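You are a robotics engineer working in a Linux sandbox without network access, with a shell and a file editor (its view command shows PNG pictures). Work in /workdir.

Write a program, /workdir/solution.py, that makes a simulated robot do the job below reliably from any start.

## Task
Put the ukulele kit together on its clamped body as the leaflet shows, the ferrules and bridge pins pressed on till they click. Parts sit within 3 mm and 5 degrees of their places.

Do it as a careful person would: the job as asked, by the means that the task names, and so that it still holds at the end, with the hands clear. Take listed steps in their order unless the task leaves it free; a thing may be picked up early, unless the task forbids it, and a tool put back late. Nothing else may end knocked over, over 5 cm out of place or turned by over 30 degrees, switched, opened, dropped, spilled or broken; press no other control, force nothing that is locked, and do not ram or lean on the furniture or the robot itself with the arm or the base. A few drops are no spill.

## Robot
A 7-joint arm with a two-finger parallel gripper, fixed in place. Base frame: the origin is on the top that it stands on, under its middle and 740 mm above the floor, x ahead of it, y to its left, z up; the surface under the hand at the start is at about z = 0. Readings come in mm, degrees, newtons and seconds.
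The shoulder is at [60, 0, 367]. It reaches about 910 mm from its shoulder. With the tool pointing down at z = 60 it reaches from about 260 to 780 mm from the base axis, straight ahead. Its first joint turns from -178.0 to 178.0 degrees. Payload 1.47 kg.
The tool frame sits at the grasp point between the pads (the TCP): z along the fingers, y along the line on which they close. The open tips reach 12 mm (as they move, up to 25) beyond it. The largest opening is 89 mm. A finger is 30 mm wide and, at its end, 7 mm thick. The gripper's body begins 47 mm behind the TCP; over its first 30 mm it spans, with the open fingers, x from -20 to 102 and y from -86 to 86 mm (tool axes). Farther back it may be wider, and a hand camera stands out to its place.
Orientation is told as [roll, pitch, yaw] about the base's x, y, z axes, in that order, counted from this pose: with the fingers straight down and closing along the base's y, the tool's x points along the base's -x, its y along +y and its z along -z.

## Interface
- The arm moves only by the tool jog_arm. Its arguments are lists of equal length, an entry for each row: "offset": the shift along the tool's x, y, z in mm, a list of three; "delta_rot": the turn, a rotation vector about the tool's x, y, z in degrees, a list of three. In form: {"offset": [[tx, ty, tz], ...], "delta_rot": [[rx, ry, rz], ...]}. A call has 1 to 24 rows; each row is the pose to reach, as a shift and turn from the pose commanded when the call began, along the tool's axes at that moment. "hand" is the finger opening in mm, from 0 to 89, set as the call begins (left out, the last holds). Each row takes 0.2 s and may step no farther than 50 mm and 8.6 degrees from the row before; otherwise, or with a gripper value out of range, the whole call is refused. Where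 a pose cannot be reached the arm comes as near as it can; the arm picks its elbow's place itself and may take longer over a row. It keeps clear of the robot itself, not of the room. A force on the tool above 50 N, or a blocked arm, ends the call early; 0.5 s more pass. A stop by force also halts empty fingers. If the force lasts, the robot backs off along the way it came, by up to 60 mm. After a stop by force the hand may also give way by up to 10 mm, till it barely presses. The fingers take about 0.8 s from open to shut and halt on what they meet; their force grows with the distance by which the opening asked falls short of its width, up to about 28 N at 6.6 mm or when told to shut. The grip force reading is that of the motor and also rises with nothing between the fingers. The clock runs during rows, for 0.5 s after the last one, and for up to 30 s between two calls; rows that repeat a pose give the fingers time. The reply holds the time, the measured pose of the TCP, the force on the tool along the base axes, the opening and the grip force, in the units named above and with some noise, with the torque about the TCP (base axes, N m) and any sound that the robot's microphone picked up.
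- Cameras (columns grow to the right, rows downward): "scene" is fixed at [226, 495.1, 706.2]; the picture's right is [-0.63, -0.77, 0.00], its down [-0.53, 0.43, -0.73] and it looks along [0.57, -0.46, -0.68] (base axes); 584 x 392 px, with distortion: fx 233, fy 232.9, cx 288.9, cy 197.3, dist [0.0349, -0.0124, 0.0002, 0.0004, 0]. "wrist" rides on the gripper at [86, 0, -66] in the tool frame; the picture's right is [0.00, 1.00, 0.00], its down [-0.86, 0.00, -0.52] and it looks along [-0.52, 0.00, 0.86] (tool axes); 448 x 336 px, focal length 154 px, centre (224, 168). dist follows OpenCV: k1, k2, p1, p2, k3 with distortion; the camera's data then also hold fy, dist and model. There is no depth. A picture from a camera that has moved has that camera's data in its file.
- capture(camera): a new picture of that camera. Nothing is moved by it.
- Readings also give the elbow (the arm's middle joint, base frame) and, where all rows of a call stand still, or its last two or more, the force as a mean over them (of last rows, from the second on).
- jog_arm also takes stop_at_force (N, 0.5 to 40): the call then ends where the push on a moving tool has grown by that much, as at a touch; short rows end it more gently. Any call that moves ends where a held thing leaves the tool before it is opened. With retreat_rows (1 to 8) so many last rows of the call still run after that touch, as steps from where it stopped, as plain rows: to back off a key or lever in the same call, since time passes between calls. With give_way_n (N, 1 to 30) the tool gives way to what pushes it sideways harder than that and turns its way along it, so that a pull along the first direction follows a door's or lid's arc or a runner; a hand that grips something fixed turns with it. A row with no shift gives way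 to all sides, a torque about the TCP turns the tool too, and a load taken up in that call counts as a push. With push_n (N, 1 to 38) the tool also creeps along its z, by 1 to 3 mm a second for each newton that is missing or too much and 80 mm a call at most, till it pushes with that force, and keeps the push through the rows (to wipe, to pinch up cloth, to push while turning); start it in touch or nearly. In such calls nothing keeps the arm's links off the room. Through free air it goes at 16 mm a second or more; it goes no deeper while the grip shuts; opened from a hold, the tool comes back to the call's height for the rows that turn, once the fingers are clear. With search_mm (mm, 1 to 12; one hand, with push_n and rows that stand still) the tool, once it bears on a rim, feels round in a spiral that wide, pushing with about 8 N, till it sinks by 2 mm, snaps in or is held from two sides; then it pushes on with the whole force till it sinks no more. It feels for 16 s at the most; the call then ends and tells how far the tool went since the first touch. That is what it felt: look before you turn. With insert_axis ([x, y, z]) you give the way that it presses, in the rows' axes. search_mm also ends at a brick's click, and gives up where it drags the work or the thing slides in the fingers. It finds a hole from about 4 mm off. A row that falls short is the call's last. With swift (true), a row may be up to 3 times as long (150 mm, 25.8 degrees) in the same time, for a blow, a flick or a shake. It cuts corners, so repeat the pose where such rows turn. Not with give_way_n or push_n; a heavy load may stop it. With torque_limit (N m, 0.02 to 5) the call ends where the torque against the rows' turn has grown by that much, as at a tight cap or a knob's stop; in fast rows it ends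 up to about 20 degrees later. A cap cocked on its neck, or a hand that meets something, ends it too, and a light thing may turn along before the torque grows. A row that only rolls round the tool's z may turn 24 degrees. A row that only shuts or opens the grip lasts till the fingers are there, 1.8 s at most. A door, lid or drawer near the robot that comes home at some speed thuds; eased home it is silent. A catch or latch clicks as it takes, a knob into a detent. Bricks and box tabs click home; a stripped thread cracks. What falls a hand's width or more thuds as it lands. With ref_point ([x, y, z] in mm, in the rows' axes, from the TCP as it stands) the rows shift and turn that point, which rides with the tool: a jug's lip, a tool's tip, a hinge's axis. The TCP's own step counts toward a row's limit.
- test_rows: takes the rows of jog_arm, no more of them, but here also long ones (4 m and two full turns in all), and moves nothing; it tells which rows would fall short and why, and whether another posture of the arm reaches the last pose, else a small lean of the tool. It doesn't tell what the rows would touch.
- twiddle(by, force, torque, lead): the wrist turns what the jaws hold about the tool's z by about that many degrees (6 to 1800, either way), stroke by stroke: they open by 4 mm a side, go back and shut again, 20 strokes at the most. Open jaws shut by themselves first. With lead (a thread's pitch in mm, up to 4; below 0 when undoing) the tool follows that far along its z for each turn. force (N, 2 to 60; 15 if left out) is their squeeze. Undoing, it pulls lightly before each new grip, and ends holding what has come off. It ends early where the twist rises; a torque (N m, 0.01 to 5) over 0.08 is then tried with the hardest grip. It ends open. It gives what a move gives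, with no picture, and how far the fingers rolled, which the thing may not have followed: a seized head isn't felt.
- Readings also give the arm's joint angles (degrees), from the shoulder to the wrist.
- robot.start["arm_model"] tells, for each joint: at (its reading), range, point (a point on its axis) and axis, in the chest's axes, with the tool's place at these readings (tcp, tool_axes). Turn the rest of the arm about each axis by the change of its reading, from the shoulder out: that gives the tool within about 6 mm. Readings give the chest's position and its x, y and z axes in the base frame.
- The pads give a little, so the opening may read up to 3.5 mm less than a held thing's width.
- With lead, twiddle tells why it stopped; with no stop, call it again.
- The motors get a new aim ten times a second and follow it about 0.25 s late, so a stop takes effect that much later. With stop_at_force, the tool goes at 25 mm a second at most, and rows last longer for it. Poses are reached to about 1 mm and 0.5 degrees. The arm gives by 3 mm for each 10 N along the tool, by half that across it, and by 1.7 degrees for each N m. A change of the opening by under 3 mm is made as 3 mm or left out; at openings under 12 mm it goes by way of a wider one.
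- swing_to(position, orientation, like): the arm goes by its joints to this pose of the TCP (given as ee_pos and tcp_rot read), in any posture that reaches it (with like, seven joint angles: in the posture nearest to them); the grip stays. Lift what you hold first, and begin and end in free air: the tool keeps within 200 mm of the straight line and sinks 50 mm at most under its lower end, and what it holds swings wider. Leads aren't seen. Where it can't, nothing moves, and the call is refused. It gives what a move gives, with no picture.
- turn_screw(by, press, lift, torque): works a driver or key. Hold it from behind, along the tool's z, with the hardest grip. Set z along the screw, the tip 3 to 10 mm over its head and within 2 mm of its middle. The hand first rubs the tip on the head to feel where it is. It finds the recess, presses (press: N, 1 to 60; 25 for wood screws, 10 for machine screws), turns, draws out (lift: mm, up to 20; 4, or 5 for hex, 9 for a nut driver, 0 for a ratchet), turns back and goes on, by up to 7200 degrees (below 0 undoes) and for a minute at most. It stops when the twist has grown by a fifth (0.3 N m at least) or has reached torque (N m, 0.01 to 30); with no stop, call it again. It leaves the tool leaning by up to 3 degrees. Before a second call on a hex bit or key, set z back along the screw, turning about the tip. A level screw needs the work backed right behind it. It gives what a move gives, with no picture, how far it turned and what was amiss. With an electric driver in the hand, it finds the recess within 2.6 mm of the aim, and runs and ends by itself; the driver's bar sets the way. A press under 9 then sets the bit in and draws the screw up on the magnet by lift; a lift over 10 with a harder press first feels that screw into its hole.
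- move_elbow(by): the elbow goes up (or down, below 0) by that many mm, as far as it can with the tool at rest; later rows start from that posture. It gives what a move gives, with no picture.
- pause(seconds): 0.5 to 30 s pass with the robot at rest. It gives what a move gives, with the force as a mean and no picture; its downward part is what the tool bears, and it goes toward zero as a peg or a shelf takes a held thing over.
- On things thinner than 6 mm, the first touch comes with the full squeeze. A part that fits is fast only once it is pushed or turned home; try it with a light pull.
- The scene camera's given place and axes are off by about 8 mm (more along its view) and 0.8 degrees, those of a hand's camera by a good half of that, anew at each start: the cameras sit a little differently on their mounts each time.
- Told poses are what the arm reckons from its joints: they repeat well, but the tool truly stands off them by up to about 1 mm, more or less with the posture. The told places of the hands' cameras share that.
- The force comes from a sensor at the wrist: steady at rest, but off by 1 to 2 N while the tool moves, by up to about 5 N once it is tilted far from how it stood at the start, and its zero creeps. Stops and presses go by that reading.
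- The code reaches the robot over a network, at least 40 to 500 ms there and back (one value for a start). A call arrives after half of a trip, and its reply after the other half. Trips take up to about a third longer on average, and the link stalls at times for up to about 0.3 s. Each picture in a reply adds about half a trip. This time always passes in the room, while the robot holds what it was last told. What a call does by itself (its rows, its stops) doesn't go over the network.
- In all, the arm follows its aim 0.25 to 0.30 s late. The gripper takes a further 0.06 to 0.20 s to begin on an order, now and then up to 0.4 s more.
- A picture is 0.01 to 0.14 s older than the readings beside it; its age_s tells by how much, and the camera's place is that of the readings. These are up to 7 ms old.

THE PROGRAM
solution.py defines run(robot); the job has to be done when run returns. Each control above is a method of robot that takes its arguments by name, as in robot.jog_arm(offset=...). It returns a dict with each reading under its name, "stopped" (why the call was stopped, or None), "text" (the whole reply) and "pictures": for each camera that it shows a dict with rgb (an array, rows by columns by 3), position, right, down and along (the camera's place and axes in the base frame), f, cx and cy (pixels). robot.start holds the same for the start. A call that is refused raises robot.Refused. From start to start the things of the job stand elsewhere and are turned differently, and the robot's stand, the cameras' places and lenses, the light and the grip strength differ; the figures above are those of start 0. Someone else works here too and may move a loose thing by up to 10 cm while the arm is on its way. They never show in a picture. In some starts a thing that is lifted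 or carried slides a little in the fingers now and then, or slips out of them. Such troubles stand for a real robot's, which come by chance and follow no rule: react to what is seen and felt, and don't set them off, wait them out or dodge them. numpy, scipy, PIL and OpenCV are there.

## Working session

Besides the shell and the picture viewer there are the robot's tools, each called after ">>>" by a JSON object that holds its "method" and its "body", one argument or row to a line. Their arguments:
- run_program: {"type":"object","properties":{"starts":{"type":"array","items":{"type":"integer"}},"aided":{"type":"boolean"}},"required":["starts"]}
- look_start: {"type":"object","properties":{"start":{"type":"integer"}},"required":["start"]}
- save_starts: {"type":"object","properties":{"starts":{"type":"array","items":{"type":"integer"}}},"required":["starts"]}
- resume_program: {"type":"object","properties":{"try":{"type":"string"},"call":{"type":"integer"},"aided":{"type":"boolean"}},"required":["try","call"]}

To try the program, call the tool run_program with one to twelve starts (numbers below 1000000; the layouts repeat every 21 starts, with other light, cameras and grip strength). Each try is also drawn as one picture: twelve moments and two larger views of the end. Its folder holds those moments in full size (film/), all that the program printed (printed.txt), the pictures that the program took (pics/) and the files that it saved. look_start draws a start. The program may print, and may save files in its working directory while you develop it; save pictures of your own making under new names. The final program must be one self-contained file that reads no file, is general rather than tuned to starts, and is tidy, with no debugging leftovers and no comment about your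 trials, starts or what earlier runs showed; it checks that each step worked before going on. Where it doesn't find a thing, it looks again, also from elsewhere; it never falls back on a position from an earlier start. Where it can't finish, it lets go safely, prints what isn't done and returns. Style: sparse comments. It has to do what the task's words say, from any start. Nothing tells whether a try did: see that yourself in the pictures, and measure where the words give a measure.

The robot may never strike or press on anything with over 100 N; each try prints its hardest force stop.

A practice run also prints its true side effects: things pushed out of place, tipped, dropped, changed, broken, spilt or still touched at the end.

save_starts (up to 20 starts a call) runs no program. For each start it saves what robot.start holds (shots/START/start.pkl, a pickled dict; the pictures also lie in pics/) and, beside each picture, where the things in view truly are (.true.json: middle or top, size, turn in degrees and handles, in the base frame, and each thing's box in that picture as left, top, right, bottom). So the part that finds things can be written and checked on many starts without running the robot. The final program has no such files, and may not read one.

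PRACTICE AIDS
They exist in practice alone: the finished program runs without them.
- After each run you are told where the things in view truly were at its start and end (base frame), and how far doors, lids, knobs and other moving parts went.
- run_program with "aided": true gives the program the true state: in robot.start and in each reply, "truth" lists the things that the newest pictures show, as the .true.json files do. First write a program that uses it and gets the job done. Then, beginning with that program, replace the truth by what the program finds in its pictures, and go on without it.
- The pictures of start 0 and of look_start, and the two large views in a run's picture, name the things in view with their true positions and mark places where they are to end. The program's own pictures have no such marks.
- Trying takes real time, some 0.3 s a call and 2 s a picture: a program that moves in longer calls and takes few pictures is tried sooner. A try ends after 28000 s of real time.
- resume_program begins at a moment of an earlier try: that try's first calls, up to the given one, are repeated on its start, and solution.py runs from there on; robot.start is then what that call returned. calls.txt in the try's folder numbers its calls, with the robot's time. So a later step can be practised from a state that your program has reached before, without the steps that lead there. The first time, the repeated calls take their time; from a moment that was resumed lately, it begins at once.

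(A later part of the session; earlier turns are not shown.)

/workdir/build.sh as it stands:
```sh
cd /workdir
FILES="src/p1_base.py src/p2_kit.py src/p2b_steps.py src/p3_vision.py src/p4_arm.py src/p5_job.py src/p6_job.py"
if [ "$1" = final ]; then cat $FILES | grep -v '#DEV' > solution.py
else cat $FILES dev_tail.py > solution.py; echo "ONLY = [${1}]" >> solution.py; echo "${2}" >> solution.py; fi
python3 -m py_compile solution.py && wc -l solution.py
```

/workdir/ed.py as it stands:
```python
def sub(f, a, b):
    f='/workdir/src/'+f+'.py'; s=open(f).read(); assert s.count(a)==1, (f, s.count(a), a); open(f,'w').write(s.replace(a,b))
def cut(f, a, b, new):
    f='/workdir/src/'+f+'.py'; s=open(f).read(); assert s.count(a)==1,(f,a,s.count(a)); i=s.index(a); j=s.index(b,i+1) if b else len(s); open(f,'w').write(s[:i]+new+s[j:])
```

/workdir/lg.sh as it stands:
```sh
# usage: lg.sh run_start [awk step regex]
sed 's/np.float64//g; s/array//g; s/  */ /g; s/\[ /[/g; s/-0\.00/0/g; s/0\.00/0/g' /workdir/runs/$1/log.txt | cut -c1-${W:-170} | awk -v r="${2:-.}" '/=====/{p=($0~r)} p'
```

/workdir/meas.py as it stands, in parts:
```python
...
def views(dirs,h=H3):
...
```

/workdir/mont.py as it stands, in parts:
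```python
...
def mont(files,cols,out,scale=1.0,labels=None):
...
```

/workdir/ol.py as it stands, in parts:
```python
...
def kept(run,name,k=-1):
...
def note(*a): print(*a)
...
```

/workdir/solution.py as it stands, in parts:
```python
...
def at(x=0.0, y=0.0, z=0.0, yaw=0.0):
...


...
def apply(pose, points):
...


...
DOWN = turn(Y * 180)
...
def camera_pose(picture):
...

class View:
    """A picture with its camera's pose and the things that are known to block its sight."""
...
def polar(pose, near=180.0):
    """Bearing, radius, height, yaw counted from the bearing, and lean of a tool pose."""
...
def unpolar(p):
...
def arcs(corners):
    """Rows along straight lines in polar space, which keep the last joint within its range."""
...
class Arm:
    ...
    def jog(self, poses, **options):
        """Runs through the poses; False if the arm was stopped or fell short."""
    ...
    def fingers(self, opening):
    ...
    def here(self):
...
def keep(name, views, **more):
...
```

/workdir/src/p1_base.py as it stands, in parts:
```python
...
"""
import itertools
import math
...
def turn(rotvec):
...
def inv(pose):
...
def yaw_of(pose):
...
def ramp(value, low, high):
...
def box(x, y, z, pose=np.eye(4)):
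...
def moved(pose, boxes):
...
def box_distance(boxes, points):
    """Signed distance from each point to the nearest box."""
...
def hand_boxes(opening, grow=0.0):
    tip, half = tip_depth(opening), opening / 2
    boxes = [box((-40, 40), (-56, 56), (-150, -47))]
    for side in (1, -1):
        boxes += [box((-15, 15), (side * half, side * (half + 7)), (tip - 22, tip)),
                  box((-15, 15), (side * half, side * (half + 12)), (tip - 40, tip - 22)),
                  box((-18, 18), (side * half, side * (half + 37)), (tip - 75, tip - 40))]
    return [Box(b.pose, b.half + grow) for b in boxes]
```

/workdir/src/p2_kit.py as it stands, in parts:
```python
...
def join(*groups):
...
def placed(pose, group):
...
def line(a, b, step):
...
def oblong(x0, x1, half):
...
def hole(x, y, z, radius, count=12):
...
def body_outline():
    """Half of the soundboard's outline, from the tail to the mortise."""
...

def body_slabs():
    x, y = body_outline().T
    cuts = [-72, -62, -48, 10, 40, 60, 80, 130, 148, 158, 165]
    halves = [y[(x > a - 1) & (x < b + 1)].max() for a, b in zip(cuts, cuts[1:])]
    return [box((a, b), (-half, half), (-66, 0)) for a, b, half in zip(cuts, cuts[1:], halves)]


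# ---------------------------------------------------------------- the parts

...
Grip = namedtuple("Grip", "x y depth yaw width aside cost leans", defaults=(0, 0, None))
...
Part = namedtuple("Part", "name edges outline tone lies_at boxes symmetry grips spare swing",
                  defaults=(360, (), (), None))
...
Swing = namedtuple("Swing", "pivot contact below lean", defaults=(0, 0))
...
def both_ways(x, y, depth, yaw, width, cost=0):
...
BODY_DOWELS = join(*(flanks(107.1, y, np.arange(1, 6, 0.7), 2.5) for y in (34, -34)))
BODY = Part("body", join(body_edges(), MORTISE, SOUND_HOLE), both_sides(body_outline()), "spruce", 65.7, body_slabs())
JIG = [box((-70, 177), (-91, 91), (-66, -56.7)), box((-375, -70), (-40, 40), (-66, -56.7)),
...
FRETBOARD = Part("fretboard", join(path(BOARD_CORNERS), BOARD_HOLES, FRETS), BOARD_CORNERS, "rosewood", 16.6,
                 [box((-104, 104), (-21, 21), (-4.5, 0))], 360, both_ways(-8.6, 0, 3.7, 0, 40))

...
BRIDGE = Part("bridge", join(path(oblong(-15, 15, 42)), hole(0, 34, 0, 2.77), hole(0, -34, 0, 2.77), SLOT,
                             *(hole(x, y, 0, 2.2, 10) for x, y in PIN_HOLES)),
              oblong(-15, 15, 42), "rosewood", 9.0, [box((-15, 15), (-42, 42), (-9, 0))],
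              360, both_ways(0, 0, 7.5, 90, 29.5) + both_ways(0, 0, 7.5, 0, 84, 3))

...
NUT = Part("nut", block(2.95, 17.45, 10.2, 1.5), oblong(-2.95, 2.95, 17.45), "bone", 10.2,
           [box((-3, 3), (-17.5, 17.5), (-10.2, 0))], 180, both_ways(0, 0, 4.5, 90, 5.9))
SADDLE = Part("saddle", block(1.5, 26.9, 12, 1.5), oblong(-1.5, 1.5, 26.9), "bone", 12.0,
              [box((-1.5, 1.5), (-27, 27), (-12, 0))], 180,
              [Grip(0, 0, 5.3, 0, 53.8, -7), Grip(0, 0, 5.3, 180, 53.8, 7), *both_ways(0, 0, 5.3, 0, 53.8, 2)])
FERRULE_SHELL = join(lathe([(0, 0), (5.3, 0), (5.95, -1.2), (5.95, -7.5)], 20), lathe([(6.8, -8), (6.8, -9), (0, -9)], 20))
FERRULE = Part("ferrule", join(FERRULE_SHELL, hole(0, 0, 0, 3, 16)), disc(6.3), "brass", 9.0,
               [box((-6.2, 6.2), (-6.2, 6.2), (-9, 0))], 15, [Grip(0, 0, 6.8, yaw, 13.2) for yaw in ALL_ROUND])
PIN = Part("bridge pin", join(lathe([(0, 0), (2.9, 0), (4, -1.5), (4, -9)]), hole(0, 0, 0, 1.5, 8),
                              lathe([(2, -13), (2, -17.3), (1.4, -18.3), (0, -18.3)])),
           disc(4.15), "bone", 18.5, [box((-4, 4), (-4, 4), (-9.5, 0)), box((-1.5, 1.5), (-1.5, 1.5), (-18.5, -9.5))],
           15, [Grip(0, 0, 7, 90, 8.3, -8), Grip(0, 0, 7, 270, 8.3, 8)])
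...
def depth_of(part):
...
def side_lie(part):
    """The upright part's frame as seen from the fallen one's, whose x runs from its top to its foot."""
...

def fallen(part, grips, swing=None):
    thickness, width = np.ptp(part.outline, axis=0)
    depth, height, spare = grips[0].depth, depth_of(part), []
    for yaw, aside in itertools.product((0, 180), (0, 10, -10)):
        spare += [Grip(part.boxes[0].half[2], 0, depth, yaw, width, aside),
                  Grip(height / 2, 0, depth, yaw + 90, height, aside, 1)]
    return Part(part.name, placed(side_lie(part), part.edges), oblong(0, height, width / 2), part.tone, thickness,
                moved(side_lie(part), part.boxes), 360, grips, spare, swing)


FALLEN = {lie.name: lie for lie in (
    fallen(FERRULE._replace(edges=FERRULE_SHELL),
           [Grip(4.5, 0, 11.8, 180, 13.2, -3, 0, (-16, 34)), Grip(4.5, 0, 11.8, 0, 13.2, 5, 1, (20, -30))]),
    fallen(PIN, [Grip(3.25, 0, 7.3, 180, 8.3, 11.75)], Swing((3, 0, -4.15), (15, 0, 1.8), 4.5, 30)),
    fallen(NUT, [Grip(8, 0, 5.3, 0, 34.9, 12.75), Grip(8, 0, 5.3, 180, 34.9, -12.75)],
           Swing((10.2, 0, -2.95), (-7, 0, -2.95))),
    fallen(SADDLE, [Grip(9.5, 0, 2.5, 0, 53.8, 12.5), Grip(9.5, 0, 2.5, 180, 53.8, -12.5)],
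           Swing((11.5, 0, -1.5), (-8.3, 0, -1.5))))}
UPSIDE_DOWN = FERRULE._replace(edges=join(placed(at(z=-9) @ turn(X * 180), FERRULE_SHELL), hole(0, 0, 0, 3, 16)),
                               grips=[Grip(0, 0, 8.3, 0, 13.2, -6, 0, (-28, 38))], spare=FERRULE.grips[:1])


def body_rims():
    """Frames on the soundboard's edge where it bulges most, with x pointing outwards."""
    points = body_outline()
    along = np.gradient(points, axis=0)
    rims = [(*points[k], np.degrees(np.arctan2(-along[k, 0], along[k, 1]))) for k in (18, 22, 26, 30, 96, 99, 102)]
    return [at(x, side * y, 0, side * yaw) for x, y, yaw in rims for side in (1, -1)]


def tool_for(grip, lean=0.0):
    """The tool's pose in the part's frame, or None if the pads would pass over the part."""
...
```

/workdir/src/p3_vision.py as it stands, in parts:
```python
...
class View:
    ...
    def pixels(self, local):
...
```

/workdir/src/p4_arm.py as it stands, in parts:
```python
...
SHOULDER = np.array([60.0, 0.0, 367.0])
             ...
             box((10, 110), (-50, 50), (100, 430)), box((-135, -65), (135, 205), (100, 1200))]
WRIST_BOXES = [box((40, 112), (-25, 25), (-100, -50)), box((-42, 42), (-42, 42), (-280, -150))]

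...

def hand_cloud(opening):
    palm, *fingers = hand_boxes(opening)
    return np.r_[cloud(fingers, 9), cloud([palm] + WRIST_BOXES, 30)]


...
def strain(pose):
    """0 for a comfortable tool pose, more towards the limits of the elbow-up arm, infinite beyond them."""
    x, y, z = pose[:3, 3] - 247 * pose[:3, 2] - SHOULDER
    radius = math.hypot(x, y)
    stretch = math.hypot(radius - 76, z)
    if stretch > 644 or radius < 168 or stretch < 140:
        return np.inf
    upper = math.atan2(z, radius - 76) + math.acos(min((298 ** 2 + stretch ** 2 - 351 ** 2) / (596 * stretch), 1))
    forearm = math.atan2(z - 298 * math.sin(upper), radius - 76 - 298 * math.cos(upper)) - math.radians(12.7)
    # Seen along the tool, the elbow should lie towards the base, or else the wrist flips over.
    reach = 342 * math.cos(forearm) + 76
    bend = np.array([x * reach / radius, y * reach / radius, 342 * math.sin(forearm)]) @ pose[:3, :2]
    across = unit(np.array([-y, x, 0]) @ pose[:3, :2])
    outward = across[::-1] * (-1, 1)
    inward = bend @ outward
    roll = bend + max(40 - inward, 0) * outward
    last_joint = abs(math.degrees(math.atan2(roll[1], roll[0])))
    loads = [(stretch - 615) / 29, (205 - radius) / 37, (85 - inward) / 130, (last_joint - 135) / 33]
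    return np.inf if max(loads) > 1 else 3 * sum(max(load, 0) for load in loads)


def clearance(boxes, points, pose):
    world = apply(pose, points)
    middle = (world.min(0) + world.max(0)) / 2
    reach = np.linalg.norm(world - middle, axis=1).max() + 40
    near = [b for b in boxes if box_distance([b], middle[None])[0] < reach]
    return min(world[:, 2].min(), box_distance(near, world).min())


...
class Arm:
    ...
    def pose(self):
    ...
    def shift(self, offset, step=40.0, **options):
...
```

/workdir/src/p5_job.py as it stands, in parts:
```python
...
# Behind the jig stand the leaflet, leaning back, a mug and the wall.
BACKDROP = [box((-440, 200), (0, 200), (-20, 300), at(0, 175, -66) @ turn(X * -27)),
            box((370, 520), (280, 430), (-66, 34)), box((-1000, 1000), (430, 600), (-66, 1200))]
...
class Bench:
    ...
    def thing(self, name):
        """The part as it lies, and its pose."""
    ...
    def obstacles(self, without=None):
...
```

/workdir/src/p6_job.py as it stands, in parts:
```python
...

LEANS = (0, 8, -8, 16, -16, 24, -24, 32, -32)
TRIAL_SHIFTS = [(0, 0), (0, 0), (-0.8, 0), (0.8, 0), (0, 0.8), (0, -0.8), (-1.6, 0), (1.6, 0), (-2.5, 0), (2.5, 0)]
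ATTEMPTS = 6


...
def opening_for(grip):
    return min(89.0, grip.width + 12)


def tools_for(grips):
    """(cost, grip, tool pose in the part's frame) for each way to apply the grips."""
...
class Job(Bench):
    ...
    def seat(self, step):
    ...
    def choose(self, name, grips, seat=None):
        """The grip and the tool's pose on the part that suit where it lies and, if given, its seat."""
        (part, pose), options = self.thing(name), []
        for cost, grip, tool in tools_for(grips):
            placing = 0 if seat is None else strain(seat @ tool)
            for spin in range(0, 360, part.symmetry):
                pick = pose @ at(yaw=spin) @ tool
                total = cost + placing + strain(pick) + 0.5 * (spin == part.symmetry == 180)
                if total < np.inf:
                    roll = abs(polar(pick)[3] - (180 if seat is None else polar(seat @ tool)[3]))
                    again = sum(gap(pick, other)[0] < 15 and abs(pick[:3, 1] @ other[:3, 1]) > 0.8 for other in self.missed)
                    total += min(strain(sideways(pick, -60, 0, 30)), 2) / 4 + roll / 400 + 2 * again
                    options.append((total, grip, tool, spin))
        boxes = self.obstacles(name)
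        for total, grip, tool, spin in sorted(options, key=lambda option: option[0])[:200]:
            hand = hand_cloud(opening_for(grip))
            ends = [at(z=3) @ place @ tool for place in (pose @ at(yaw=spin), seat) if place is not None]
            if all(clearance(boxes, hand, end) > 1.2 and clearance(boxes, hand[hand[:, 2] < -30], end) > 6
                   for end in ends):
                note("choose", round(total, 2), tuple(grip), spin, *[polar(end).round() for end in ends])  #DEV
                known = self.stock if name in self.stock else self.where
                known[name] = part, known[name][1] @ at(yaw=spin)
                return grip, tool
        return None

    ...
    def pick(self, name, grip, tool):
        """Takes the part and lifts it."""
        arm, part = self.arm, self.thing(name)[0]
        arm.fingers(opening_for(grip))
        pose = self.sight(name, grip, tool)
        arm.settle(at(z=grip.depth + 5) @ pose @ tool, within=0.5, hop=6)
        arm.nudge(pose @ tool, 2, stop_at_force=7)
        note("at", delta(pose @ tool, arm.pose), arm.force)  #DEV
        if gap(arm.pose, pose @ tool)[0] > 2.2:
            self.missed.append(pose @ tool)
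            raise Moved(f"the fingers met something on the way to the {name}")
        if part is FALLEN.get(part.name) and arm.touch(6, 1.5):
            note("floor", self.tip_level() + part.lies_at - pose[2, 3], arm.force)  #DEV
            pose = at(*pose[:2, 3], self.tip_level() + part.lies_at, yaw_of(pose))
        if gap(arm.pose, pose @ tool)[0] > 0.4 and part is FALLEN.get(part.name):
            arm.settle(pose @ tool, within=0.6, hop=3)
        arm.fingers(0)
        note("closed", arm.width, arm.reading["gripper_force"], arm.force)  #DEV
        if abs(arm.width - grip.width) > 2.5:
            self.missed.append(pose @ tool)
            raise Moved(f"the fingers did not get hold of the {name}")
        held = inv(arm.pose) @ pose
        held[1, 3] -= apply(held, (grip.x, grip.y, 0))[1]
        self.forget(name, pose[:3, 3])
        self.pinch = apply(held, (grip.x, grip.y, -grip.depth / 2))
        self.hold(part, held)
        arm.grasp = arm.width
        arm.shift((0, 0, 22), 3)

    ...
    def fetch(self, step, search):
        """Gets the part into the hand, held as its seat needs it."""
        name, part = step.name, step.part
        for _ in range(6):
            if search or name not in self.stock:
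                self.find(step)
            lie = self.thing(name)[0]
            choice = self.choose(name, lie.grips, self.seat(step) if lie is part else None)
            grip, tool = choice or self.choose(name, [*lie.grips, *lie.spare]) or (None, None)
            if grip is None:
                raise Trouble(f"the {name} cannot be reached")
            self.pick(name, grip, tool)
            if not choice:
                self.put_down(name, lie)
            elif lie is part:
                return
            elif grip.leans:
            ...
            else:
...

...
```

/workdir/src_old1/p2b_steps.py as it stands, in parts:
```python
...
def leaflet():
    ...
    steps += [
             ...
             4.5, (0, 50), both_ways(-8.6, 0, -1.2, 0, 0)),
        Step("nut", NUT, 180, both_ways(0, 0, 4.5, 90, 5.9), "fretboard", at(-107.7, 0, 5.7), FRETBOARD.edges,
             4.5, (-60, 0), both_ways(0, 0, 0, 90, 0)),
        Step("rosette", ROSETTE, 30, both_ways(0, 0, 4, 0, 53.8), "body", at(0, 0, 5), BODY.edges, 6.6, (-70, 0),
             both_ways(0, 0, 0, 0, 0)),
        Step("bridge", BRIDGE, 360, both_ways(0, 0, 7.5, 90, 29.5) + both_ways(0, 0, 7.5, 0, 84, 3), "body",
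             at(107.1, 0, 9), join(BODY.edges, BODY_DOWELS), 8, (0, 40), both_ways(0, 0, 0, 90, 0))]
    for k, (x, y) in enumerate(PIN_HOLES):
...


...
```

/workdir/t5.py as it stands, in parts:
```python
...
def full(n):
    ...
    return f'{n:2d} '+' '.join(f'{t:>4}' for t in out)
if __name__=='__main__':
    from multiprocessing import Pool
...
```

```bash
cd /workdir; cat > exp2.py <<'E'

def run(robot):
    arm = Arm(robot); cam = camera_pose(robot.start["pictures"]["scene"])
    p = apply(cam, (0, 0, 330)); views = []
    print(p)
    for k, (roll, lean, w) in enumerate(((180, 0, 89), (90, 0, 89), (270, 0, 40), (135, 0, 10), (225, -40, 10))):
        q = polar(at(*p[:2], p[2] - 30) @ DOWN); q[3] = roll; q[5] = lean
        arm.fingers(w)
        arm.jog(arcs([arm.here(), q]) + [unpolar(q)] * 3)
        v = View(robot.capture(camera="scene")["pictures"]["scene"]); v.tool = arm.pose; v.width = arm.width; views.append(v)
    keep("hand", views)
E
sh build.sh ''; cat exp2.py >> solution.py
```

```text
1821 solution.py
```

>>> {"method": "run_program", "body": {
  "starts": [7]
}}

```text
start 7: the program ran to its end; ended at 46 s after 21 calls; force stops 0; side effects: none; picture: runs/021_start7/film.png
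truly, at the start (base frame, mm): ukulele neck middle [411.0, 487.0, 31.0], turned -88.0 degrees; fretboard middle [96.0, 330.0, 15.0], turned -87.0 degrees; bridge middle [183.0, 613.0, 5.0], turned 3.0 degrees; carved rosette middle [265.0, 643.0, 6.0], turned -73.0 degrees; bone nut middle [374.0, -156.0, 18.0], turned -18.0 degrees; bone saddle middle [411.0, -167.0, 19.0], turned -18.0 degrees; brass ferrule middle [308.0, -113.0, 18.0], turned -108.0 degrees; brass ferrule middle [296.0, -151.0, 18.0], turned -108.0 degrees; brass ferrule middle [342.0, -124.0, 18.0], turned -108.0 degrees; brass ferrule middle [330.0, -162.0, 18.0], turned -108.0 degrees; leaflet middle [592.0, 198.0, 133.0], turned -92.0 degrees; neck rest middle [411.0, 484.0, 14.0], turned -88.0 degrees
truly, at the end (base frame, mm): ukulele neck middle [411.0, 487.0, 31.0], turned -88.0 degrees; fretboard middle [96.0, 330.0, 15.0], turned -87.0 degrees; bone nut middle [374.0, -156.0, 18.0], turned -18.0 degrees; bone saddle middle [411.0, -167.0, 19.0], turned -18.0 degrees; brass ferrule middle [308.0, -113.0, 18.0], turned -108.0 degrees; brass ferrule middle [296.0, -151.0, 18.0], turned -108.0 degrees; brass ferrule middle [342.0, -124.0, 18.0], turned -108.0 degrees; brass ferrule middle [330.0, -162.0, 18.0], turned -108.0 degrees; neck rest middle [411.0, 484.0, 14.0], turned -88.0 degrees
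[177.73 416.51 408.86]
```

```bash
cd /workdir; cat > t2.py <<'E'
from ol import *
d=kept('021_start7','hand'); ims=[]
for v in d['views']:
    uv=v.pixels(apply(inv(v.pose)@v.tool,[(20,0,-70)]))[0]; x,y=int(uv[0])-100,max(int(uv[1])-120,0); s=2
    im=cv2.resize((255*(v.rgb[:,:,::-1]/255)**.6).astype(np.uint8),None,fx=s,fy=s,interpolation=cv2.INTER_CUBIC)
    for b in hand_boxes(v.width)[:1]+WRIST_BOXES[:1]:
        c=np.array(list(itertools.product((-1,1),repeat=3))); P=(v.pixels(apply(inv(v.pose)@v.tool@b.pose,c*b.half))+.5)*s
        for i in range(8):
            for k in range(i):
                if np.abs(c[i]-c[k]).sum()==2: cv2.line(im,tuple(P[i].astype(int)),tuple(P[k].astype(int)),(0,255,0),1)
    ims.append(im[y*s:(y+220)*s,x*s:(x+200)*s])
mont(ims,3,'v/a.png')
E
python3 t2.py
```

```text
(no output)
```

View /workdir/v/a.png

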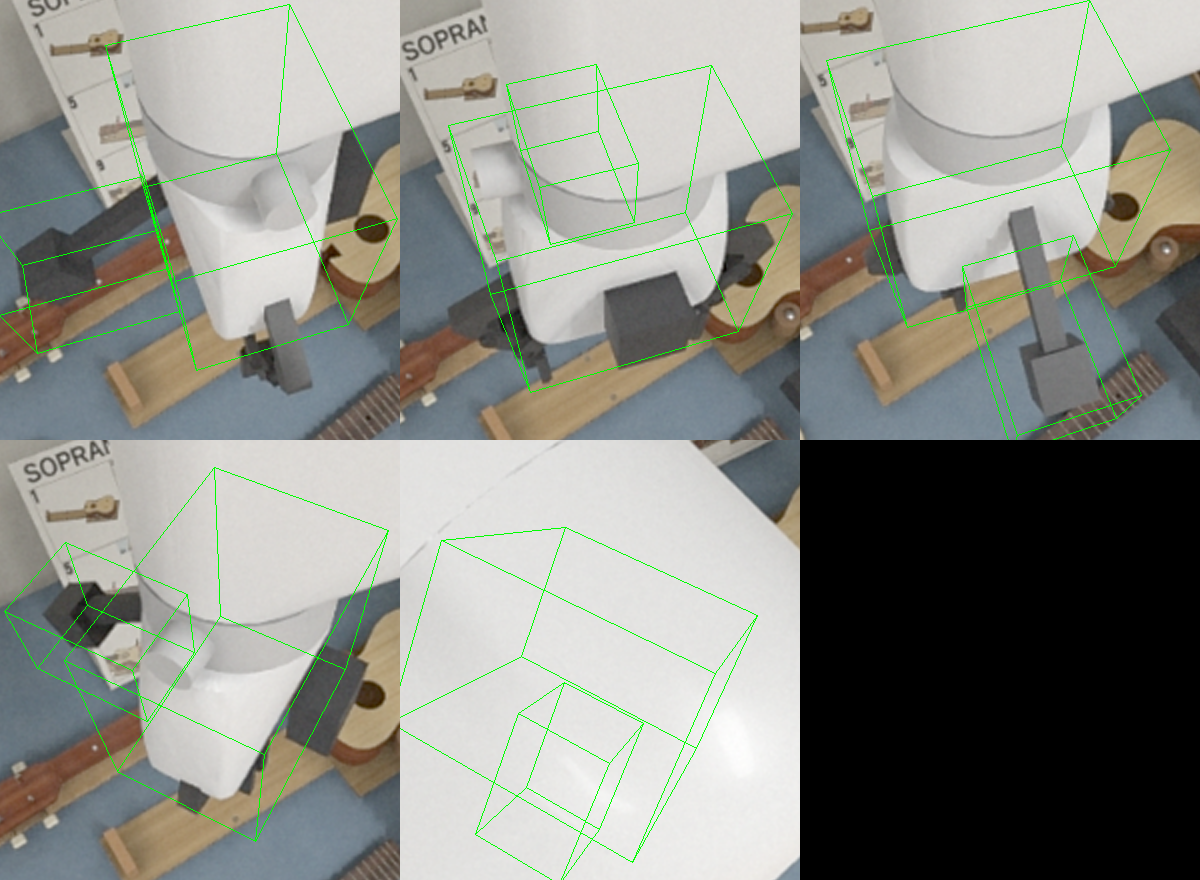

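```bash
cd /workdir; cat > t2.py <<'E'
from ol import *
d=kept('021_start7','hand'); ims=[]
B=[box((-20,20),(-50,50),(-77,-47)),box((-55,-25),(-20,20),(-125,-90)),box((-14,14),(-14,14),(-26,0),at(86.4,0,-66.3)@turn(Y*-31))]
for v in d['views'][:4]:
    print(apply(inv(v.tool),v.pose[:3,3]))
    uv=v.pixels(apply(inv(v.pose)@v.tool,[(10,0,-85)]))[0]; x,y=int(uv[0])-100,max(int(uv[1])-65,0); s=3
    im=cv2.resize((255*(v.rgb[:,:,::-1]/255)**.6).astype(np.uint8),None,fx=s,fy=s,interpolation=cv2.INTER_CUBIC)
    for b in B:
        c=np.array(list(itertools.product((-1,1),repeat=3))); P=(v.pixels(apply(inv(v.pose)@v.tool@b.pose,c*b.half))+.5)*s
        for i in range(8):
            for k in range(i):
                if np.abs(c[i]-c[k]).sum()==2: cv2.line(im,tuple(P[i].astype(int)),tuple(P[k].astype(int)),(0,255,0),1)
    ims.append(im[y*s:(y+140)*s,x*s:(x+200)*s])
mont(ims,2,'v/a.png')
E
python3 t2.py
```

```text
[  43.69 -140.42 -324.8 ]
[-142.44  -43.61 -324.48]
[ 140.59   45.24 -325.27]
[ -68.45 -130.71 -325.43]
```

View /workdir/v/a.png

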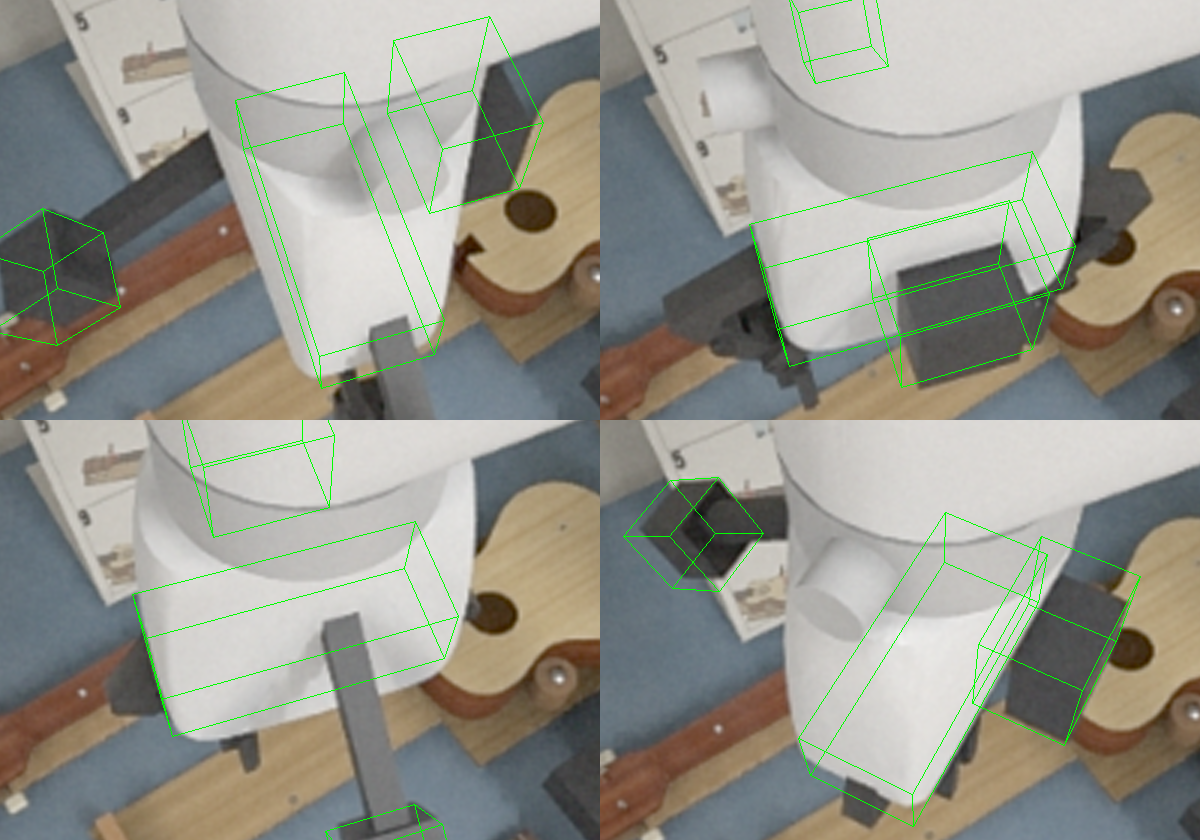

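```bash
cd /workdir; python3 - <<'E'
from ed import *
sub('p1_base','boxes = [box((-40, 40), (-56, 56), (-150, -47))]','boxes = [box((-21, 21), (-52, 52), (-77, -47))]')
sub('p4_arm','''WRIST_BOXES = [box((40, 112), (-25, 25), (-100, -50)), box((-42, 42), (-42, 42), (-280, -150))]''',
'''WRIST_BOXES = [box((-34, 34), (-54, 54), (-160, -77)), box((-57, -34), (-20, 20), (-125, -88)),
               box((-15, 15), (-15, 15), (-27, 1), at(86.4, 0, -66.3) @ turn(Y * -31)),
               box((34, 85), (-6, 6), (-115, -80)), box((-42, 42), (-42, 42), (-280, -160))]''')
sub('p6_job','LEANS = (0, 8, -8, 16, -16, 24, -24, 32, -32)','LEANS = range(-40, 41, 5)')
sub('p5_job','box((-440, 200), (0, 200)','box((-440, 185), (0, 200)')
E
cat > t2.py <<'E'
from t5 import *
def why(n,name,grips=None,seated=True):
    j,steps=full(n)
    for s in steps:
        if s.name==name: break
        j.stock.pop(s.name,None); j.where[s.name]=s.part,j.seat(s)
    boxes=j.obstacles(name); part,pose=j.thing(name); seat=j.seat(s); rows=[]
    print(n,name,pose[:3,3],yaw_of(pose))
    for cost,g,tool in tools_for(grips or part.grips):
        hand=hand_cloud(opening_for(g))
        for k in range(0,360,max(part.symmetry,30)):
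            e=at(z=3)@pose@at(yaw=k)@tool
            if strain(e)<np.inf:
                w=apply(e,hand); D=np.minimum(box_distance(boxes,w),w[:,2]); D2=np.where(hand[:,2]<-30,D,99)
                rows.append((round(min(D.min(),D2.min()-4.8),1),tuple(g)[:6],k,polar(e).round()[[1,3,5]].tolist(),round(strain(e),1),round(strain(seat@tool),1),hand[D2.argmin()].round().tolist(),w[D2.argmin()].round().tolist()))
    for r in sorted(rows,key=lambda r:-r[0])[:5]: print(str(r).replace('np.float64',''))
if __name__=='__main__':
  why(11,'saddle'); why(11,'nut'); why(11,'rosette'); why(13,'bridge'); why(14,'bridge'); why(8,'saddle')
E
python3 t2.py
```

```text
11 saddle [152.  42.  25.] -137.0
((-13.6), (0, 0, 5.3, 0, 53.8, 0), 180, [104.0, 198.0, -30.0], 0, inf, [-18.0, -70.0, -38.0], [109.0, 98.0, 91.0])
((-13.6), (0, 0, 5.3, 180, 53.8, 0), 0, [104.0, 198.0, -30.0], 0, 0, [-18.0, -70.0, -38.0], [109.0, 98.0, 91.0])
((-14.5), (0, 0, 5.3, 0, 53.8, 0), 180, [106.0, 198.0, -35.0], 0, inf, [-4.0, -70.0, -47.0], [126.0, 113.0, 90.0])
((-14.5), (0, 0, 5.3, 180, 53.8, 0), 0, [106.0, 198.0, -35.0], 0, 0, [-4.0, -70.0, -47.0], [126.0, 113.0, 90.0])
((-14.6), (0, 0, 5.3, 0, 53.8, -7), 180, [104.0, 198.0, -25.0], 0, inf, [4.0, -70.0, -47.0], [123.0, 111.0, 90.0])
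11 nut [179.79  67.92  23.2 ] -137.0
((2.5), (0, 0, 4.5, 90, 5.9, 0), 0, [138.0, 104.0, -25.0], (1.2), 0, [-21.0, 52.0, -47.0], [144.0, 30.0, 102.0])
((2.5), (0, 0, 4.5, 270, 5.9, 0), 180, [138.0, 104.0, -25.0], (1.2), 0, [-21.0, 52.0, -47.0], [144.0, 30.0, 102.0])
11 rosette [ 727.  -451.    11.6] 117.0
((12.9), (0, 0, 4, 0, 53.8, 0), 210, [804.0, 181.0, 25.0], 1.8, inf, [-34.0, 54.0, -77.0], [643.0, -461.0, 92.0])
((12.9), (0, 0, 4, 180, 53.8, 0), 30, [804.0, 181.0, 25.0], 1.8, inf, [-34.0, 54.0, -77.0], [643.0, -461.0, 92.0])
13 bridge [172. -10.   9.] -21.0
((-8.9), (0, 0, 7.5, 90, 29.5, 0), 0, [115.0, 250.0, -40.0], 0, 0, [-18.0, -58.0, -51.0], [128.0, 37.0, 84.0])
((-9.2), (0, 0, 7.5, 0, 84, 0), 0, [109.0, 164.0, -20.0], (2.1), 0, [99.0, 0.0, -58.0], [274.0, -49.0, 43.0])
((-10.6), (0, 0, 7.5, 90, 29.5, 0), 0, [115.0, 251.0, -35.0], 0, 0, [-18.0, -58.0, -51.0], [126.0, 31.0, 86.0])
((-10.6), (0, 0, 7.5, 270, 29.5, 0), 0, [115.0, 71.0, 35.0], 2.7, 0.4, [18.0, 58.0, -51.0], [126.0, 31.0, 86.0])
((-11.2), (0, 0, 7.5, 0, 84, 0), 0, [108.0, 163.0, -15.0], (4.9), 0, [99.0, 0.0, -58.0], [270.0, -48.0, 52.0])
14 bridge [201.  14.   9.] 1.0
((-0.7), (0, 0, 7.5, 0, 84, 0), 0, [138.0, 175.0, -10.0], (4.1), 0, [73.0, 15.0, -73.0], [282.0, 0.0, 80.0])
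((-2.5), (0, 0, 7.5, 0, 84, 0), 0, [137.0, 175.0, -15.0], (1.5), 0, [73.0, 15.0, -73.0], [286.0, 0.0, 74.0])
((-3.6), (0, 0, 7.5, 90, 29.5, 0), 0, [143.0, 262.0, -40.0], 0, 0, [-11.0, -58.0, -51.0], [143.0, 47.0, 79.0])
((-3.6), (0, 0, 7.5, 270, 29.5, 0), 0, [143.0, 82.0, 40.0], 2.9, 1.0, [11.0, 58.0, -51.0], [143.0, 47.0, 79.0])
((-5.7), (0, 0, 7.5, 90, 29.5, 0), 0, [142.0, 262.0, -35.0], 0, 0, [-11.0, -58.0, -51.0], [143.0, 40.0, 82.0])
8 saddle [ 492. -111.   25.] -4.0
((-1.7), (0, 0, 5.3, 0, 53.8, 0), 0, [451.0, 190.0, -35.0], 0, 0, [-18.0, -70.0, -38.0], [509.0, -42.0, 91.0])
((-1.7), (0, 0, 5.3, 180, 53.8, 0), 180, [451.0, 190.0, -35.0], 0, 0, [-18.0, -70.0, -38.0], [509.0, -42.0, 91.0])
((-2.1), (0, 0, 5.3, 0, 53.8, 0), 0, [449.0, 190.0, -30.0], 0, 0, [-18.0, -70.0, -38.0], [503.0, -42.0, 91.0])
((-2.1), (0, 0, 5.3, 180, 53.8, 0), 180, [449.0, 190.0, -30.0], 0, 0, [-18.0, -70.0, -38.0], [503.0, -42.0, 91.0])
((-2.3), (0, 0, 5.3, 0, 53.8, -7), 0, [449.0, 190.0, -25.0], 0, 0, [-18.0, -70.0, -38.0], [500.0, -41.0, 91.0])
```

```bash
cd /workdir; python3 - <<'E'
from ed import *
sub('p5_job','box((-440, 185), (0, 200)','box((-440, 178), (0, 200)')
cut('p2_kit','def body_slabs():','# ---------------------------------------------------------------- the parts','''def body_boxes():
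    corners = body_outline()[np.r_[0:115:7, 115]]
    boxes = [box((-65, 155), (-40, 40), (-66, 0)), box((75, 140), (-65, 65), (-66, 0))]
    for side, (a, b) in itertools.product((1, -1), zip(corners, corners[1:])):
        frame = at(a[0], side * a[1], 0, side * np.degrees(np.arctan2(*(b - a)[::-1])))
        boxes.append(box((0, np.linalg.norm(b - a)), (-side, side * 30), (-66, 0), frame))
    return boxes


''')
sub('p2_kit','65.7, body_slabs())','65.7, body_boxes())')
sub('p2_kit','''[box((-104, 104), (-21, 21), (-4.5, 0))], 360, both_ways(-8.6, 0, 3.7, 0, 40))''','''[box((-104, 104), (-21, 21), (-4.5, 0))], 360, both_ways(-8.6, 0, 3.7, 0, 40),
                 both_ways(-55, 0, 3.7, 0, 37.5) + both_ways(55, 0, 3.7, 0, 42.5))''')
sub('p2_kit','''both_ways(0, 0, 7.5, 0, 84, 3))''','''both_ways(0, 0, 7.5, 0, 84, 3),
              both_ways(0, 33, 7.5, 90, 29.5) + both_ways(0, -33, 7.5, 90, 29.5))''')
sub('p2_kit','''180, both_ways(0, 0, 4.5, 90, 5.9))''','''180, both_ways(0, 0, 4.5, 90, 5.9),
           both_ways(0, 12, 6, 90, 5.9) + both_ways(0, 0, 6, 0, 34.9))''')
sub('p2_kit','''*both_ways(0, 0, 5.3, 0, 53.8, 2)])''','''*both_ways(0, 0, 5.3, 0, 53.8, 2)],
              both_ways(0, 0, 7, 90, 3) + both_ways(0, 22, 7, 90, 3))''')
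cut('p2_kit','def fallen(part','def body_rims','''def fallen(part, grips, swing=None):
    thickness, width = np.ptp(part.outline, axis=0)
    height = depth_of(part)
    spare = (both_ways(part.boxes[0].half[2], 0, thickness - 0.4, 0, width)
             + both_ways(height / 2, 0, thickness - 0.4, 90, height, 1))
    return Part(part.name, placed(side_lie(part), part.edges), oblong(0, height, width / 2), part.tone, thickness,
                moved(side_lie(part), part.boxes), 360, grips, spare, swing)


FALLEN = {lie.name: lie for lie in (
    fallen(FERRULE._replace(edges=FERRULE_SHELL),
           [Grip(4.5, 0, 11.8, 180, 13.2, -3, 0, (-16, 34)), Grip(4.5, 0, 11.8, 0, 13.2, 5, 1, (20, -30))]),
    fallen(PIN, [Grip(3.25, 0, 7.9, 180, 8.3, 11.75)], Swing((3, 0, -4.15), (15, 0, 1), 6, 45)),
    fallen(NUT, [Grip(8.6, 0, 4, 0, 34.9, 13.4), Grip(8.6, 0, 4, 180, 34.9, -13.4),
                 *(Grip(5.1, 0, 5.6, yaw, 34.9, -9, 20, (-33, 40)) for yaw in (0, 180))],
           Swing((8.6, 0, -2), (-7, 0, -3.9))),
    fallen(SADDLE, [Grip(10, 0, 2.8, 0, 53.8, 13), Grip(10, 0, 2.8, 180, 53.8, -13)],
           Swing((10, 0, -1.4), (-8, 0, -1.6))))}
UPSIDE_DOWN = FERRULE._replace(edges=join(placed(at(z=-9) @ turn(X * 180), FERRULE_SHELL), hole(0, 0, 0, 3, 16)),
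                               grips=[Grip(0, 0, 8.3, 0, 13.2, -6, 0, (-28, 38))], spare=FERRULE.grips[:1])


def any_grips(part):
    """Grips that will do to move the part to a better place."""
    plain = [grip for grip in part.grips if not grip.leans and part.swing is None]
    return [grip._replace(aside=aside, cost=grip.cost + abs(aside) / 10)
            for grip in [*plain[:2 if part.symmetry < 30 else None], *part.spare] for aside in (0, 11, -11)]


''')
sub('p6_job','''self.choose(name, [*lie.grips, *lie.spare])''','self.choose(name, any_grips(lie))')
cut('p6_job','''        boxes = self.obstacles(name)
        for total, grip''','''                note("choose"''','''        boxes = self.obstacles(name)
        for total, grip, tool, spin in sorted(options, key=lambda option: option[0]):
            hand = hand_cloud(opening_for(grip))
            ends = [at(z=3) @ place @ tool for place in (pose @ at(yaw=spin), seat) if place is not None]
            if all(clearance(boxes, hand, end) > 1.2 and clearance(boxes, hand[hand[:, 2] < -30], end) > 4
                   and clearance(boxes, hand, at(z=LIFT) @ end) > 2 for end in ends):
''')
sub('p6_job','ATTEMPTS = 6\n','ATTEMPTS, LIFT = 6, 20\n')
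sub('p6_job','arm.shift((0, 0, 22), 3)','arm.shift((0, 0, LIFT), 3)')
sub('p6_job','return min(89.0, grip.width + 12)','return min(89.0, grip.width + 12)')
sub('p4_arm','def hand_cloud(opening):','@functools.cache\ndef hand_cloud(opening):')
sub('p1_base','import itertools','import functools\nimport itertools')
sub('p4_arm','''    near = [b for b in boxes if box_distance([b], middle[None])[0] < reach]
''','''    near = [b for b in boxes if box_distance([b], middle[None])[0] < reach]
''')
E
cat > t4.py <<'E'
from t2 import *
why(11,'saddle',any_grips(SADDLE)); why(13,'bridge',any_grips(BRIDGE)); why(14,'bridge',any_grips(BRIDGE)); why(8,'saddle')
g=np.stack(np.meshgrid(np.arange(-90,180,.5),np.arange(-110,110,.5),[-5.]),-1).reshape(-1,3)
im=(box_distance(BODY.boxes,g)<0).reshape(440,540).astype(np.uint8)*120
cv2.polylines(im,[((np.array(BODY.outline)+(90,110))*2).round().astype(np.int32)],True,255); cv2.imwrite('v/a.png',im)
E
python3 t4.py
```

```text
11 saddle [152.  42.  25.] -137.0
((-9.0), (0, 22, 7, 90, 3, -11), 0, [110.0, 120.0, -25.0], (1.7), 0, [99.0, 15.0, -58.0], [234.0, -68.0, 60.0])
((-9.3), (0, 22, 7, 90, 3, 0), 0, [111.0, 120.0, -25.0], (1.5), 0, [99.0, 15.0, -58.0], [235.0, -69.0, 60.0])
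((-9.5), (0, 22, 7, 90, 3, -11), 0, [112.0, 121.0, -30.0], 0.1, 0, [99.0, 15.0, -58.0], [236.0, -70.0, 51.0])
((-9.7), (0, 22, 7, 90, 3, 0), 0, [112.0, 121.0, -30.0], 0, 0, [99.0, 15.0, -58.0], [237.0, -71.0, 51.0])
((-11.7), (0, 0, 7, 90, 3, 0), 0, [103.0, 111.0, -30.0], 1.5, 0, [-18.0, 37.0, -32.0], [128.0, 13.0, 87.0])
13 bridge [172. -10.   9.] -21.0
((-2.0), (0, 33, 7.5, 90, 29.5, 0), 0, [131.0, 236.0, -40.0], 0, 0, [-18.0, -58.0, -42.0], [138.0, 63.0, 77.0])
((-2.3), (0, 33, 7.5, 90, 29.5, -11), 0, [130.0, 236.0, -40.0], 0, 0, [-18.0, -58.0, -51.0], [139.0, 66.0, 84.0])
((-4.2), (0, 33, 7.5, 90, 29.5, 0), 0, [129.0, 237.0, -35.0], 0, 0, [-18.0, -58.0, -51.0], [138.0, 62.0, 86.0])
((-4.7), (0, 33, 7.5, 90, 29.5, -11), 0, [128.0, 237.0, -35.0], 0, 0, [-18.0, -58.0, -51.0], [137.0, 60.0, 86.0])
((-6.6), (0, 33, 7.5, 90, 29.5, 0), 0, [128.0, 238.0, -30.0], 0, 0, [-18.0, -58.0, -51.0], [135.0, 55.0, 87.0])
14 bridge [201.  14.   9.] 1.0
((0.6), (0, 33, 7.5, 90, 29.5, -11), 0, [148.0, 252.0, -25.0], (0.6), 0, [-4.0, -58.0, -51.0], [142.0, 65.0, 81.0])
((0.6), (0, 33, 7.5, 270, 29.5, 11), 0, [148.0, 72.0, 25.0], (3.2), 0.5, [4.0, 58.0, -51.0], [142.0, 65.0, 81.0])
((0.5), (0, 33, 7.5, 90, 29.5, 0), 0, [149.0, 252.0, -25.0], (0.5), 0, [-4.0, -58.0, -51.0], [142.0, 67.0, 81.0])
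((0.5), (0, 33, 7.5, 90, 29.5, 0), 0, [148.0, 252.0, -20.0], (2.4), 0, [4.0, -58.0, -51.0], [142.0, 67.0, 80.0])
((0.5), (0, 33, 7.5, 270, 29.5, 0), 0, [148.0, 72.0, 20.0], (4.9), 0.2, [-4.0, 58.0, -51.0], [142.0, 67.0, 80.0])
8 saddle [ 492. -111.   25.] -4.0
((4.9), (0, 0, 5.3, 0, 53.8, 0), 0, [449.0, 190.0, -30.0], 0, 0, [-18.0, -70.0, -38.0], [503.0, -42.0, 91.0])
((4.9), (0, 0, 5.3, 180, 53.8, 0), 180, [449.0, 190.0, -30.0], 0, 0, [-18.0, -70.0, -38.0], [503.0, -42.0, 91.0])
((4.7), (0, 0, 5.3, 0, 53.8, -7), 0, [449.0, 190.0, -25.0], 0, 0, [-18.0, -70.0, -38.0], [500.0, -41.0, 91.0])
((4.5), (0, 0, 5.3, 0, 53.8, 0), 0, [447.0, 190.0, -25.0], 0, 0, [-18.0, -70.0, -38.0], [498.0, -41.0, 91.0])
((4.5), (0, 0, 5.3, 180, 53.8, 0), 180, [447.0, 190.0, -25.0], 0, 0, [-18.0, -70.0, -38.0], [498.0, -41.0, 91.0])
```

```bash
cd /workdir; cat > t4.py <<'E'
from t5 import *
import ol
def why(n,name,grips,early=False,leans=range(-50,51,2),top=5):
    j,steps=full(n)
    for s in steps:
        if s.name==name or early: break
        j.stock.pop(s.name,None); j.where[s.name]=s.part,j.seat(s)
    boxes=j.obstacles(name); part,pose=j.thing(name); rows=[]
    print(n,name,pose[:3,3],yaw_of(pose))
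    for g in grips:
      for lean in leans:
        tool=tool_for(g,lean); hand=hand_cloud(opening_for(g))
        if tool is None: continue
        for k in range(0,360,max(part.symmetry,30)):
            e=at(z=1)@pose@at(yaw=k)@tool
            w=apply(e,hand); D2=np.where(hand[:,2]<-10,np.minimum(box_distance(boxes,w),w[:,2]),99)
            r=np.hypot(*(apply(e,(0,0,-247))-SHOULDER)[:2])
            if r>150: rows.append((round(D2.min(),1),tuple(g)[:6],k,polar(e).round()[[1,3,5]].tolist(),round(r),round(strain(e),1),hand[D2.argmin()].round().tolist(),w[D2.argmin()].round().tolist()))
    rows.sort(key=lambda r:-r[0])
    for r in rows[:2]+[r for r in rows if r[5]<9][:top]: print(str(r).replace('np.float64',''))
why(11,'saddle',[Grip(0,y,5,yaw,3,a) for y in (16,24) for yaw in (90,270) for a in (0,11,-11)])
why(13,'bridge',any_grips(BRIDGE),True,top=3); why(14,'bridge',any_grips(BRIDGE),True,top=3)
E
python3 t4.py
```

```text
11 saddle [152.  42.  25.] -137.0
((7.3), (0, 24, 5, 270, 3, 11), 0, [116.0, 304.0, 44.0], 256, inf, [-57.0, -20.0, -88.0], [230.0, -71.0, 73.0])
((6.2), (0, 24, 5, 270, 3, 11), 0, [116.0, 304.0, 42.0], 249, inf, [18.0, -44.0, -23.0], [143.0, -14.0, 79.0])
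((-3.3), (0, 24, 5, 90, 3, 0), 0, [112.0, 121.0, -24.0], 185, (1.7), [99.0, 15.0, -58.0], [236.0, -70.0, 62.0])
((-3.4), (0, 24, 5, 90, 3, -11), 0, [111.0, 120.0, -24.0], 184, (1.9), [-18.0, 44.0, -32.0], [134.0, -3.0, 87.0])
((-4.0), (0, 16, 5, 90, 3, 0), 0, [109.0, 119.0, -30.0], 201, 0.4, [99.0, 15.0, -58.0], [233.0, -67.0, 51.0])
((-4.3), (0, 16, 5, 90, 3, -11), 0, [109.0, 118.0, -30.0], 199, 0.5, [-18.0, 44.0, -32.0], [133.0, -3.0, 87.0])
((-4.6), (0, 16, 5, 90, 3, 0), 0, [109.0, 118.0, -28.0], 193, 1.0, [-18.0, 44.0, -32.0], [132.0, -2.0, 87.0])
13 bridge [172. -10.   9.] -21.0
((12.7), (0, 0, 7.5, 180, 84, 0), 0, [113.0, 344.0, 36.0], 256, inf, [-57.0, 0.0, -88.0], [264.0, -45.0, 60.0])
((12.7), (0, 0, 7.5, 180, 84, 11), 0, [112.0, 344.0, 36.0], 255, inf, [-57.0, 0.0, -88.0], [263.0, -45.0, 60.0])
((4.0), (0, 33, 7.5, 90, 29.5, 0), 0, [132.0, 235.0, -44.0], 269, 0, [99.0, -15.0, -58.0], [214.0, 140.0, 4.0])
((4.0), (0, 33, 7.5, 90, 29.5, 0), 0, [131.0, 236.0, -42.0], 263, 0, [-18.0, -58.0, -51.0], [141.0, 70.0, 81.0])
((4.0), (0, 33, 7.5, 90, 29.5, -11), 0, [131.0, 236.0, -44.0], 268, 0, [99.0, -15.0, -58.0], [213.0, 139.0, 4.0])
14 bridge [201.  14.   9.] 1.0
((16.4), (0, 0, 7.5, 0, 84, 0), 0, [140.0, 175.0, -6.0], 165, inf, [21.0, 0.0, -47.0], [225.0, 14.0, 63.0])
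((15.8), (0, 0, 7.5, 0, 84, 11), 0, [153.0, 176.0, -0.0], 153, inf, [21.0, 0.0, -47.0], [233.0, 15.0, 64.0])
((15.6), (0, 0, 7.5, 0, 84, 0), 0, [139.0, 175.0, -8.0], 173, (5.3), [21.0, 0.0, -47.0], [226.0, 14.0, 62.0])
((14.9), (0, 0, 7.5, 0, 84, 11), 0, [154.0, 176.0, -6.0], 180, (4.8), [21.0, 0.0, -47.0], [239.0, 15.0, 63.0])
((14.4), (0, 0, 7.5, 0, 84, 11), 0, [155.0, 176.0, -8.0], 189, (3.6), [21.0, 0.0, -47.0], [241.0, 15.0, 62.0])
```

View /workdir/v/a.png

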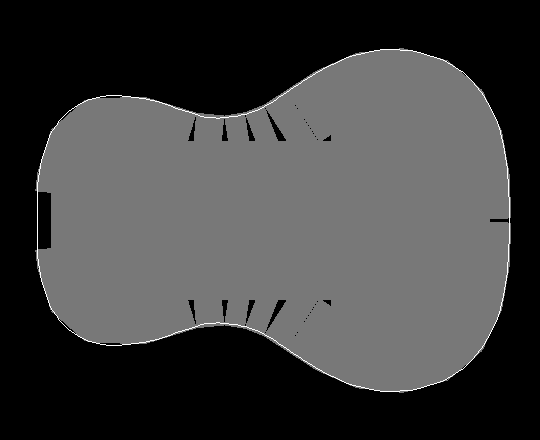

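```bash
cd /workdir; python3 - <<'E'
from ed import *
sub('p2_kit','boxes = [box((-65, 155), (-40, 40), (-66, 0)), box((75, 140), (-65, 65), (-66, 0))]','boxes = [box((-71, 163), (-18, 18), (-66, 0)), box((-62, 155), (-49, 49), (-66, 0)),\n             box((68, 140), (-66, 66), (-66, 0))]')
sub('p4_arm','''    loads = [(stretch - 615) / 29, (205 - radius) / 37, (85 - inward) / 130, (last_joint - 135) / 33]
    return np.inf if max(loads) > 1 else 3 * sum(max(load, 0) for load in loads)''','''    loads = [(stretch - 615) / 29, (205 - radius) / 37, (85 - inward) / 130]
    return np.inf if max(loads) > 1 else 3 * sum(max(load, 0) for load in loads) + 6 * ramp(last_joint, 135, 180) ** 1.5''')
sub('p6_job','LEANS = range(-40, 41, 5)','LEANS = range(-44, 45, 4)')
E
cat >> t4.py <<'E'
E
sed -i '/^why(/d' t4.py; cat >> t4.py <<'E'
if __name__=='__main__':
  why(11,'saddle',[Grip(0,y,5,yaw,3,a) for y in (16,24) for yaw in (90,270) for a in (0,11,-11)],top=3)
  why(13,'bridge',any_grips(BRIDGE),top=3); why(14,'bridge',any_grips(BRIDGE),top=3)
E
python3 t4.py
```

```text
11 saddle [152.  42.  25.] -137.0
((7.3), (0, 24, 5, 270, 3, 11), 0, [116.0, 304.0, 44.0], 256, (5.4), [-57.0, -20.0, -88.0], [230.0, -71.0, 73.0])
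((6.2), (0, 24, 5, 270, 3, 11), 0, [116.0, 304.0, 42.0], 249, (5.3), [18.0, -44.0, -23.0], [143.0, -14.0, 79.0])
((7.3), (0, 24, 5, 270, 3, 11), 0, [116.0, 304.0, 44.0], 256, (5.4), [-57.0, -20.0, -88.0], [230.0, -71.0, 73.0])
((6.2), (0, 24, 5, 270, 3, 11), 0, [116.0, 304.0, 42.0], 249, (5.3), [18.0, -44.0, -23.0], [143.0, -14.0, 79.0])
((4.9), (0, 24, 5, 270, 3, 11), 0, [115.0, 304.0, 40.0], 242, (5.3), [18.0, -44.0, -23.0], [142.0, -12.0, 79.0])
13 bridge [172. -10.   9.] -21.0
((8.3), (0, 33, 7.5, 270, 29.5, 0), 0, [133.0, 54.0, 50.0], 288, (5.5), [18.0, 58.0, -51.0], [145.0, 80.0, 77.0])
((7.9), (0, 33, 7.5, 270, 29.5, 11), 0, [132.0, 55.0, 50.0], 286, (5.4), [18.0, 58.0, -51.0], [144.0, 79.0, 77.0])
((8.3), (0, 33, 7.5, 270, 29.5, 0), 0, [133.0, 54.0, 50.0], 288, (5.5), [18.0, 58.0, -51.0], [145.0, 80.0, 77.0])
((7.9), (0, 33, 7.5, 270, 29.5, 11), 0, [132.0, 55.0, 50.0], 286, (5.4), [18.0, 58.0, -51.0], [144.0, 79.0, 77.0])
((7.0), (0, 33, 7.5, 270, 29.5, 0), 0, [132.0, 55.0, 48.0], 282, (5.4), [18.0, 58.0, -51.0], [144.0, 77.0, 78.0])
14 bridge [201.  14.   9.] 1.0
((6.0), (0, 33, 7.5, 270, 29.5, 11), 0, [152.0, 68.0, 50.0], 284, (5.2), [18.0, 58.0, -51.0], [142.0, 86.0, 77.0])
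((5.9), (0, 33, 7.5, 270, 29.5, 0), 0, [153.0, 68.0, 50.0], 285, (5.2), [18.0, 58.0, -51.0], [142.0, 87.0, 77.0])
((6.0), (0, 33, 7.5, 270, 29.5, 11), 0, [152.0, 68.0, 50.0], 284, (5.2), [18.0, 58.0, -51.0], [142.0, 86.0, 77.0])
((5.9), (0, 33, 7.5, 270, 29.5, 0), 0, [153.0, 68.0, 50.0], 285, (5.2), [18.0, 58.0, -51.0], [142.0, 87.0, 77.0])
((5.5), (0, 33, 7.5, 90, 29.5, -11), 0, [148.0, 253.0, -20.0], 190, (2.7), [-4.0, -58.0, -51.0], [142.0, 58.0, 80.0])
```

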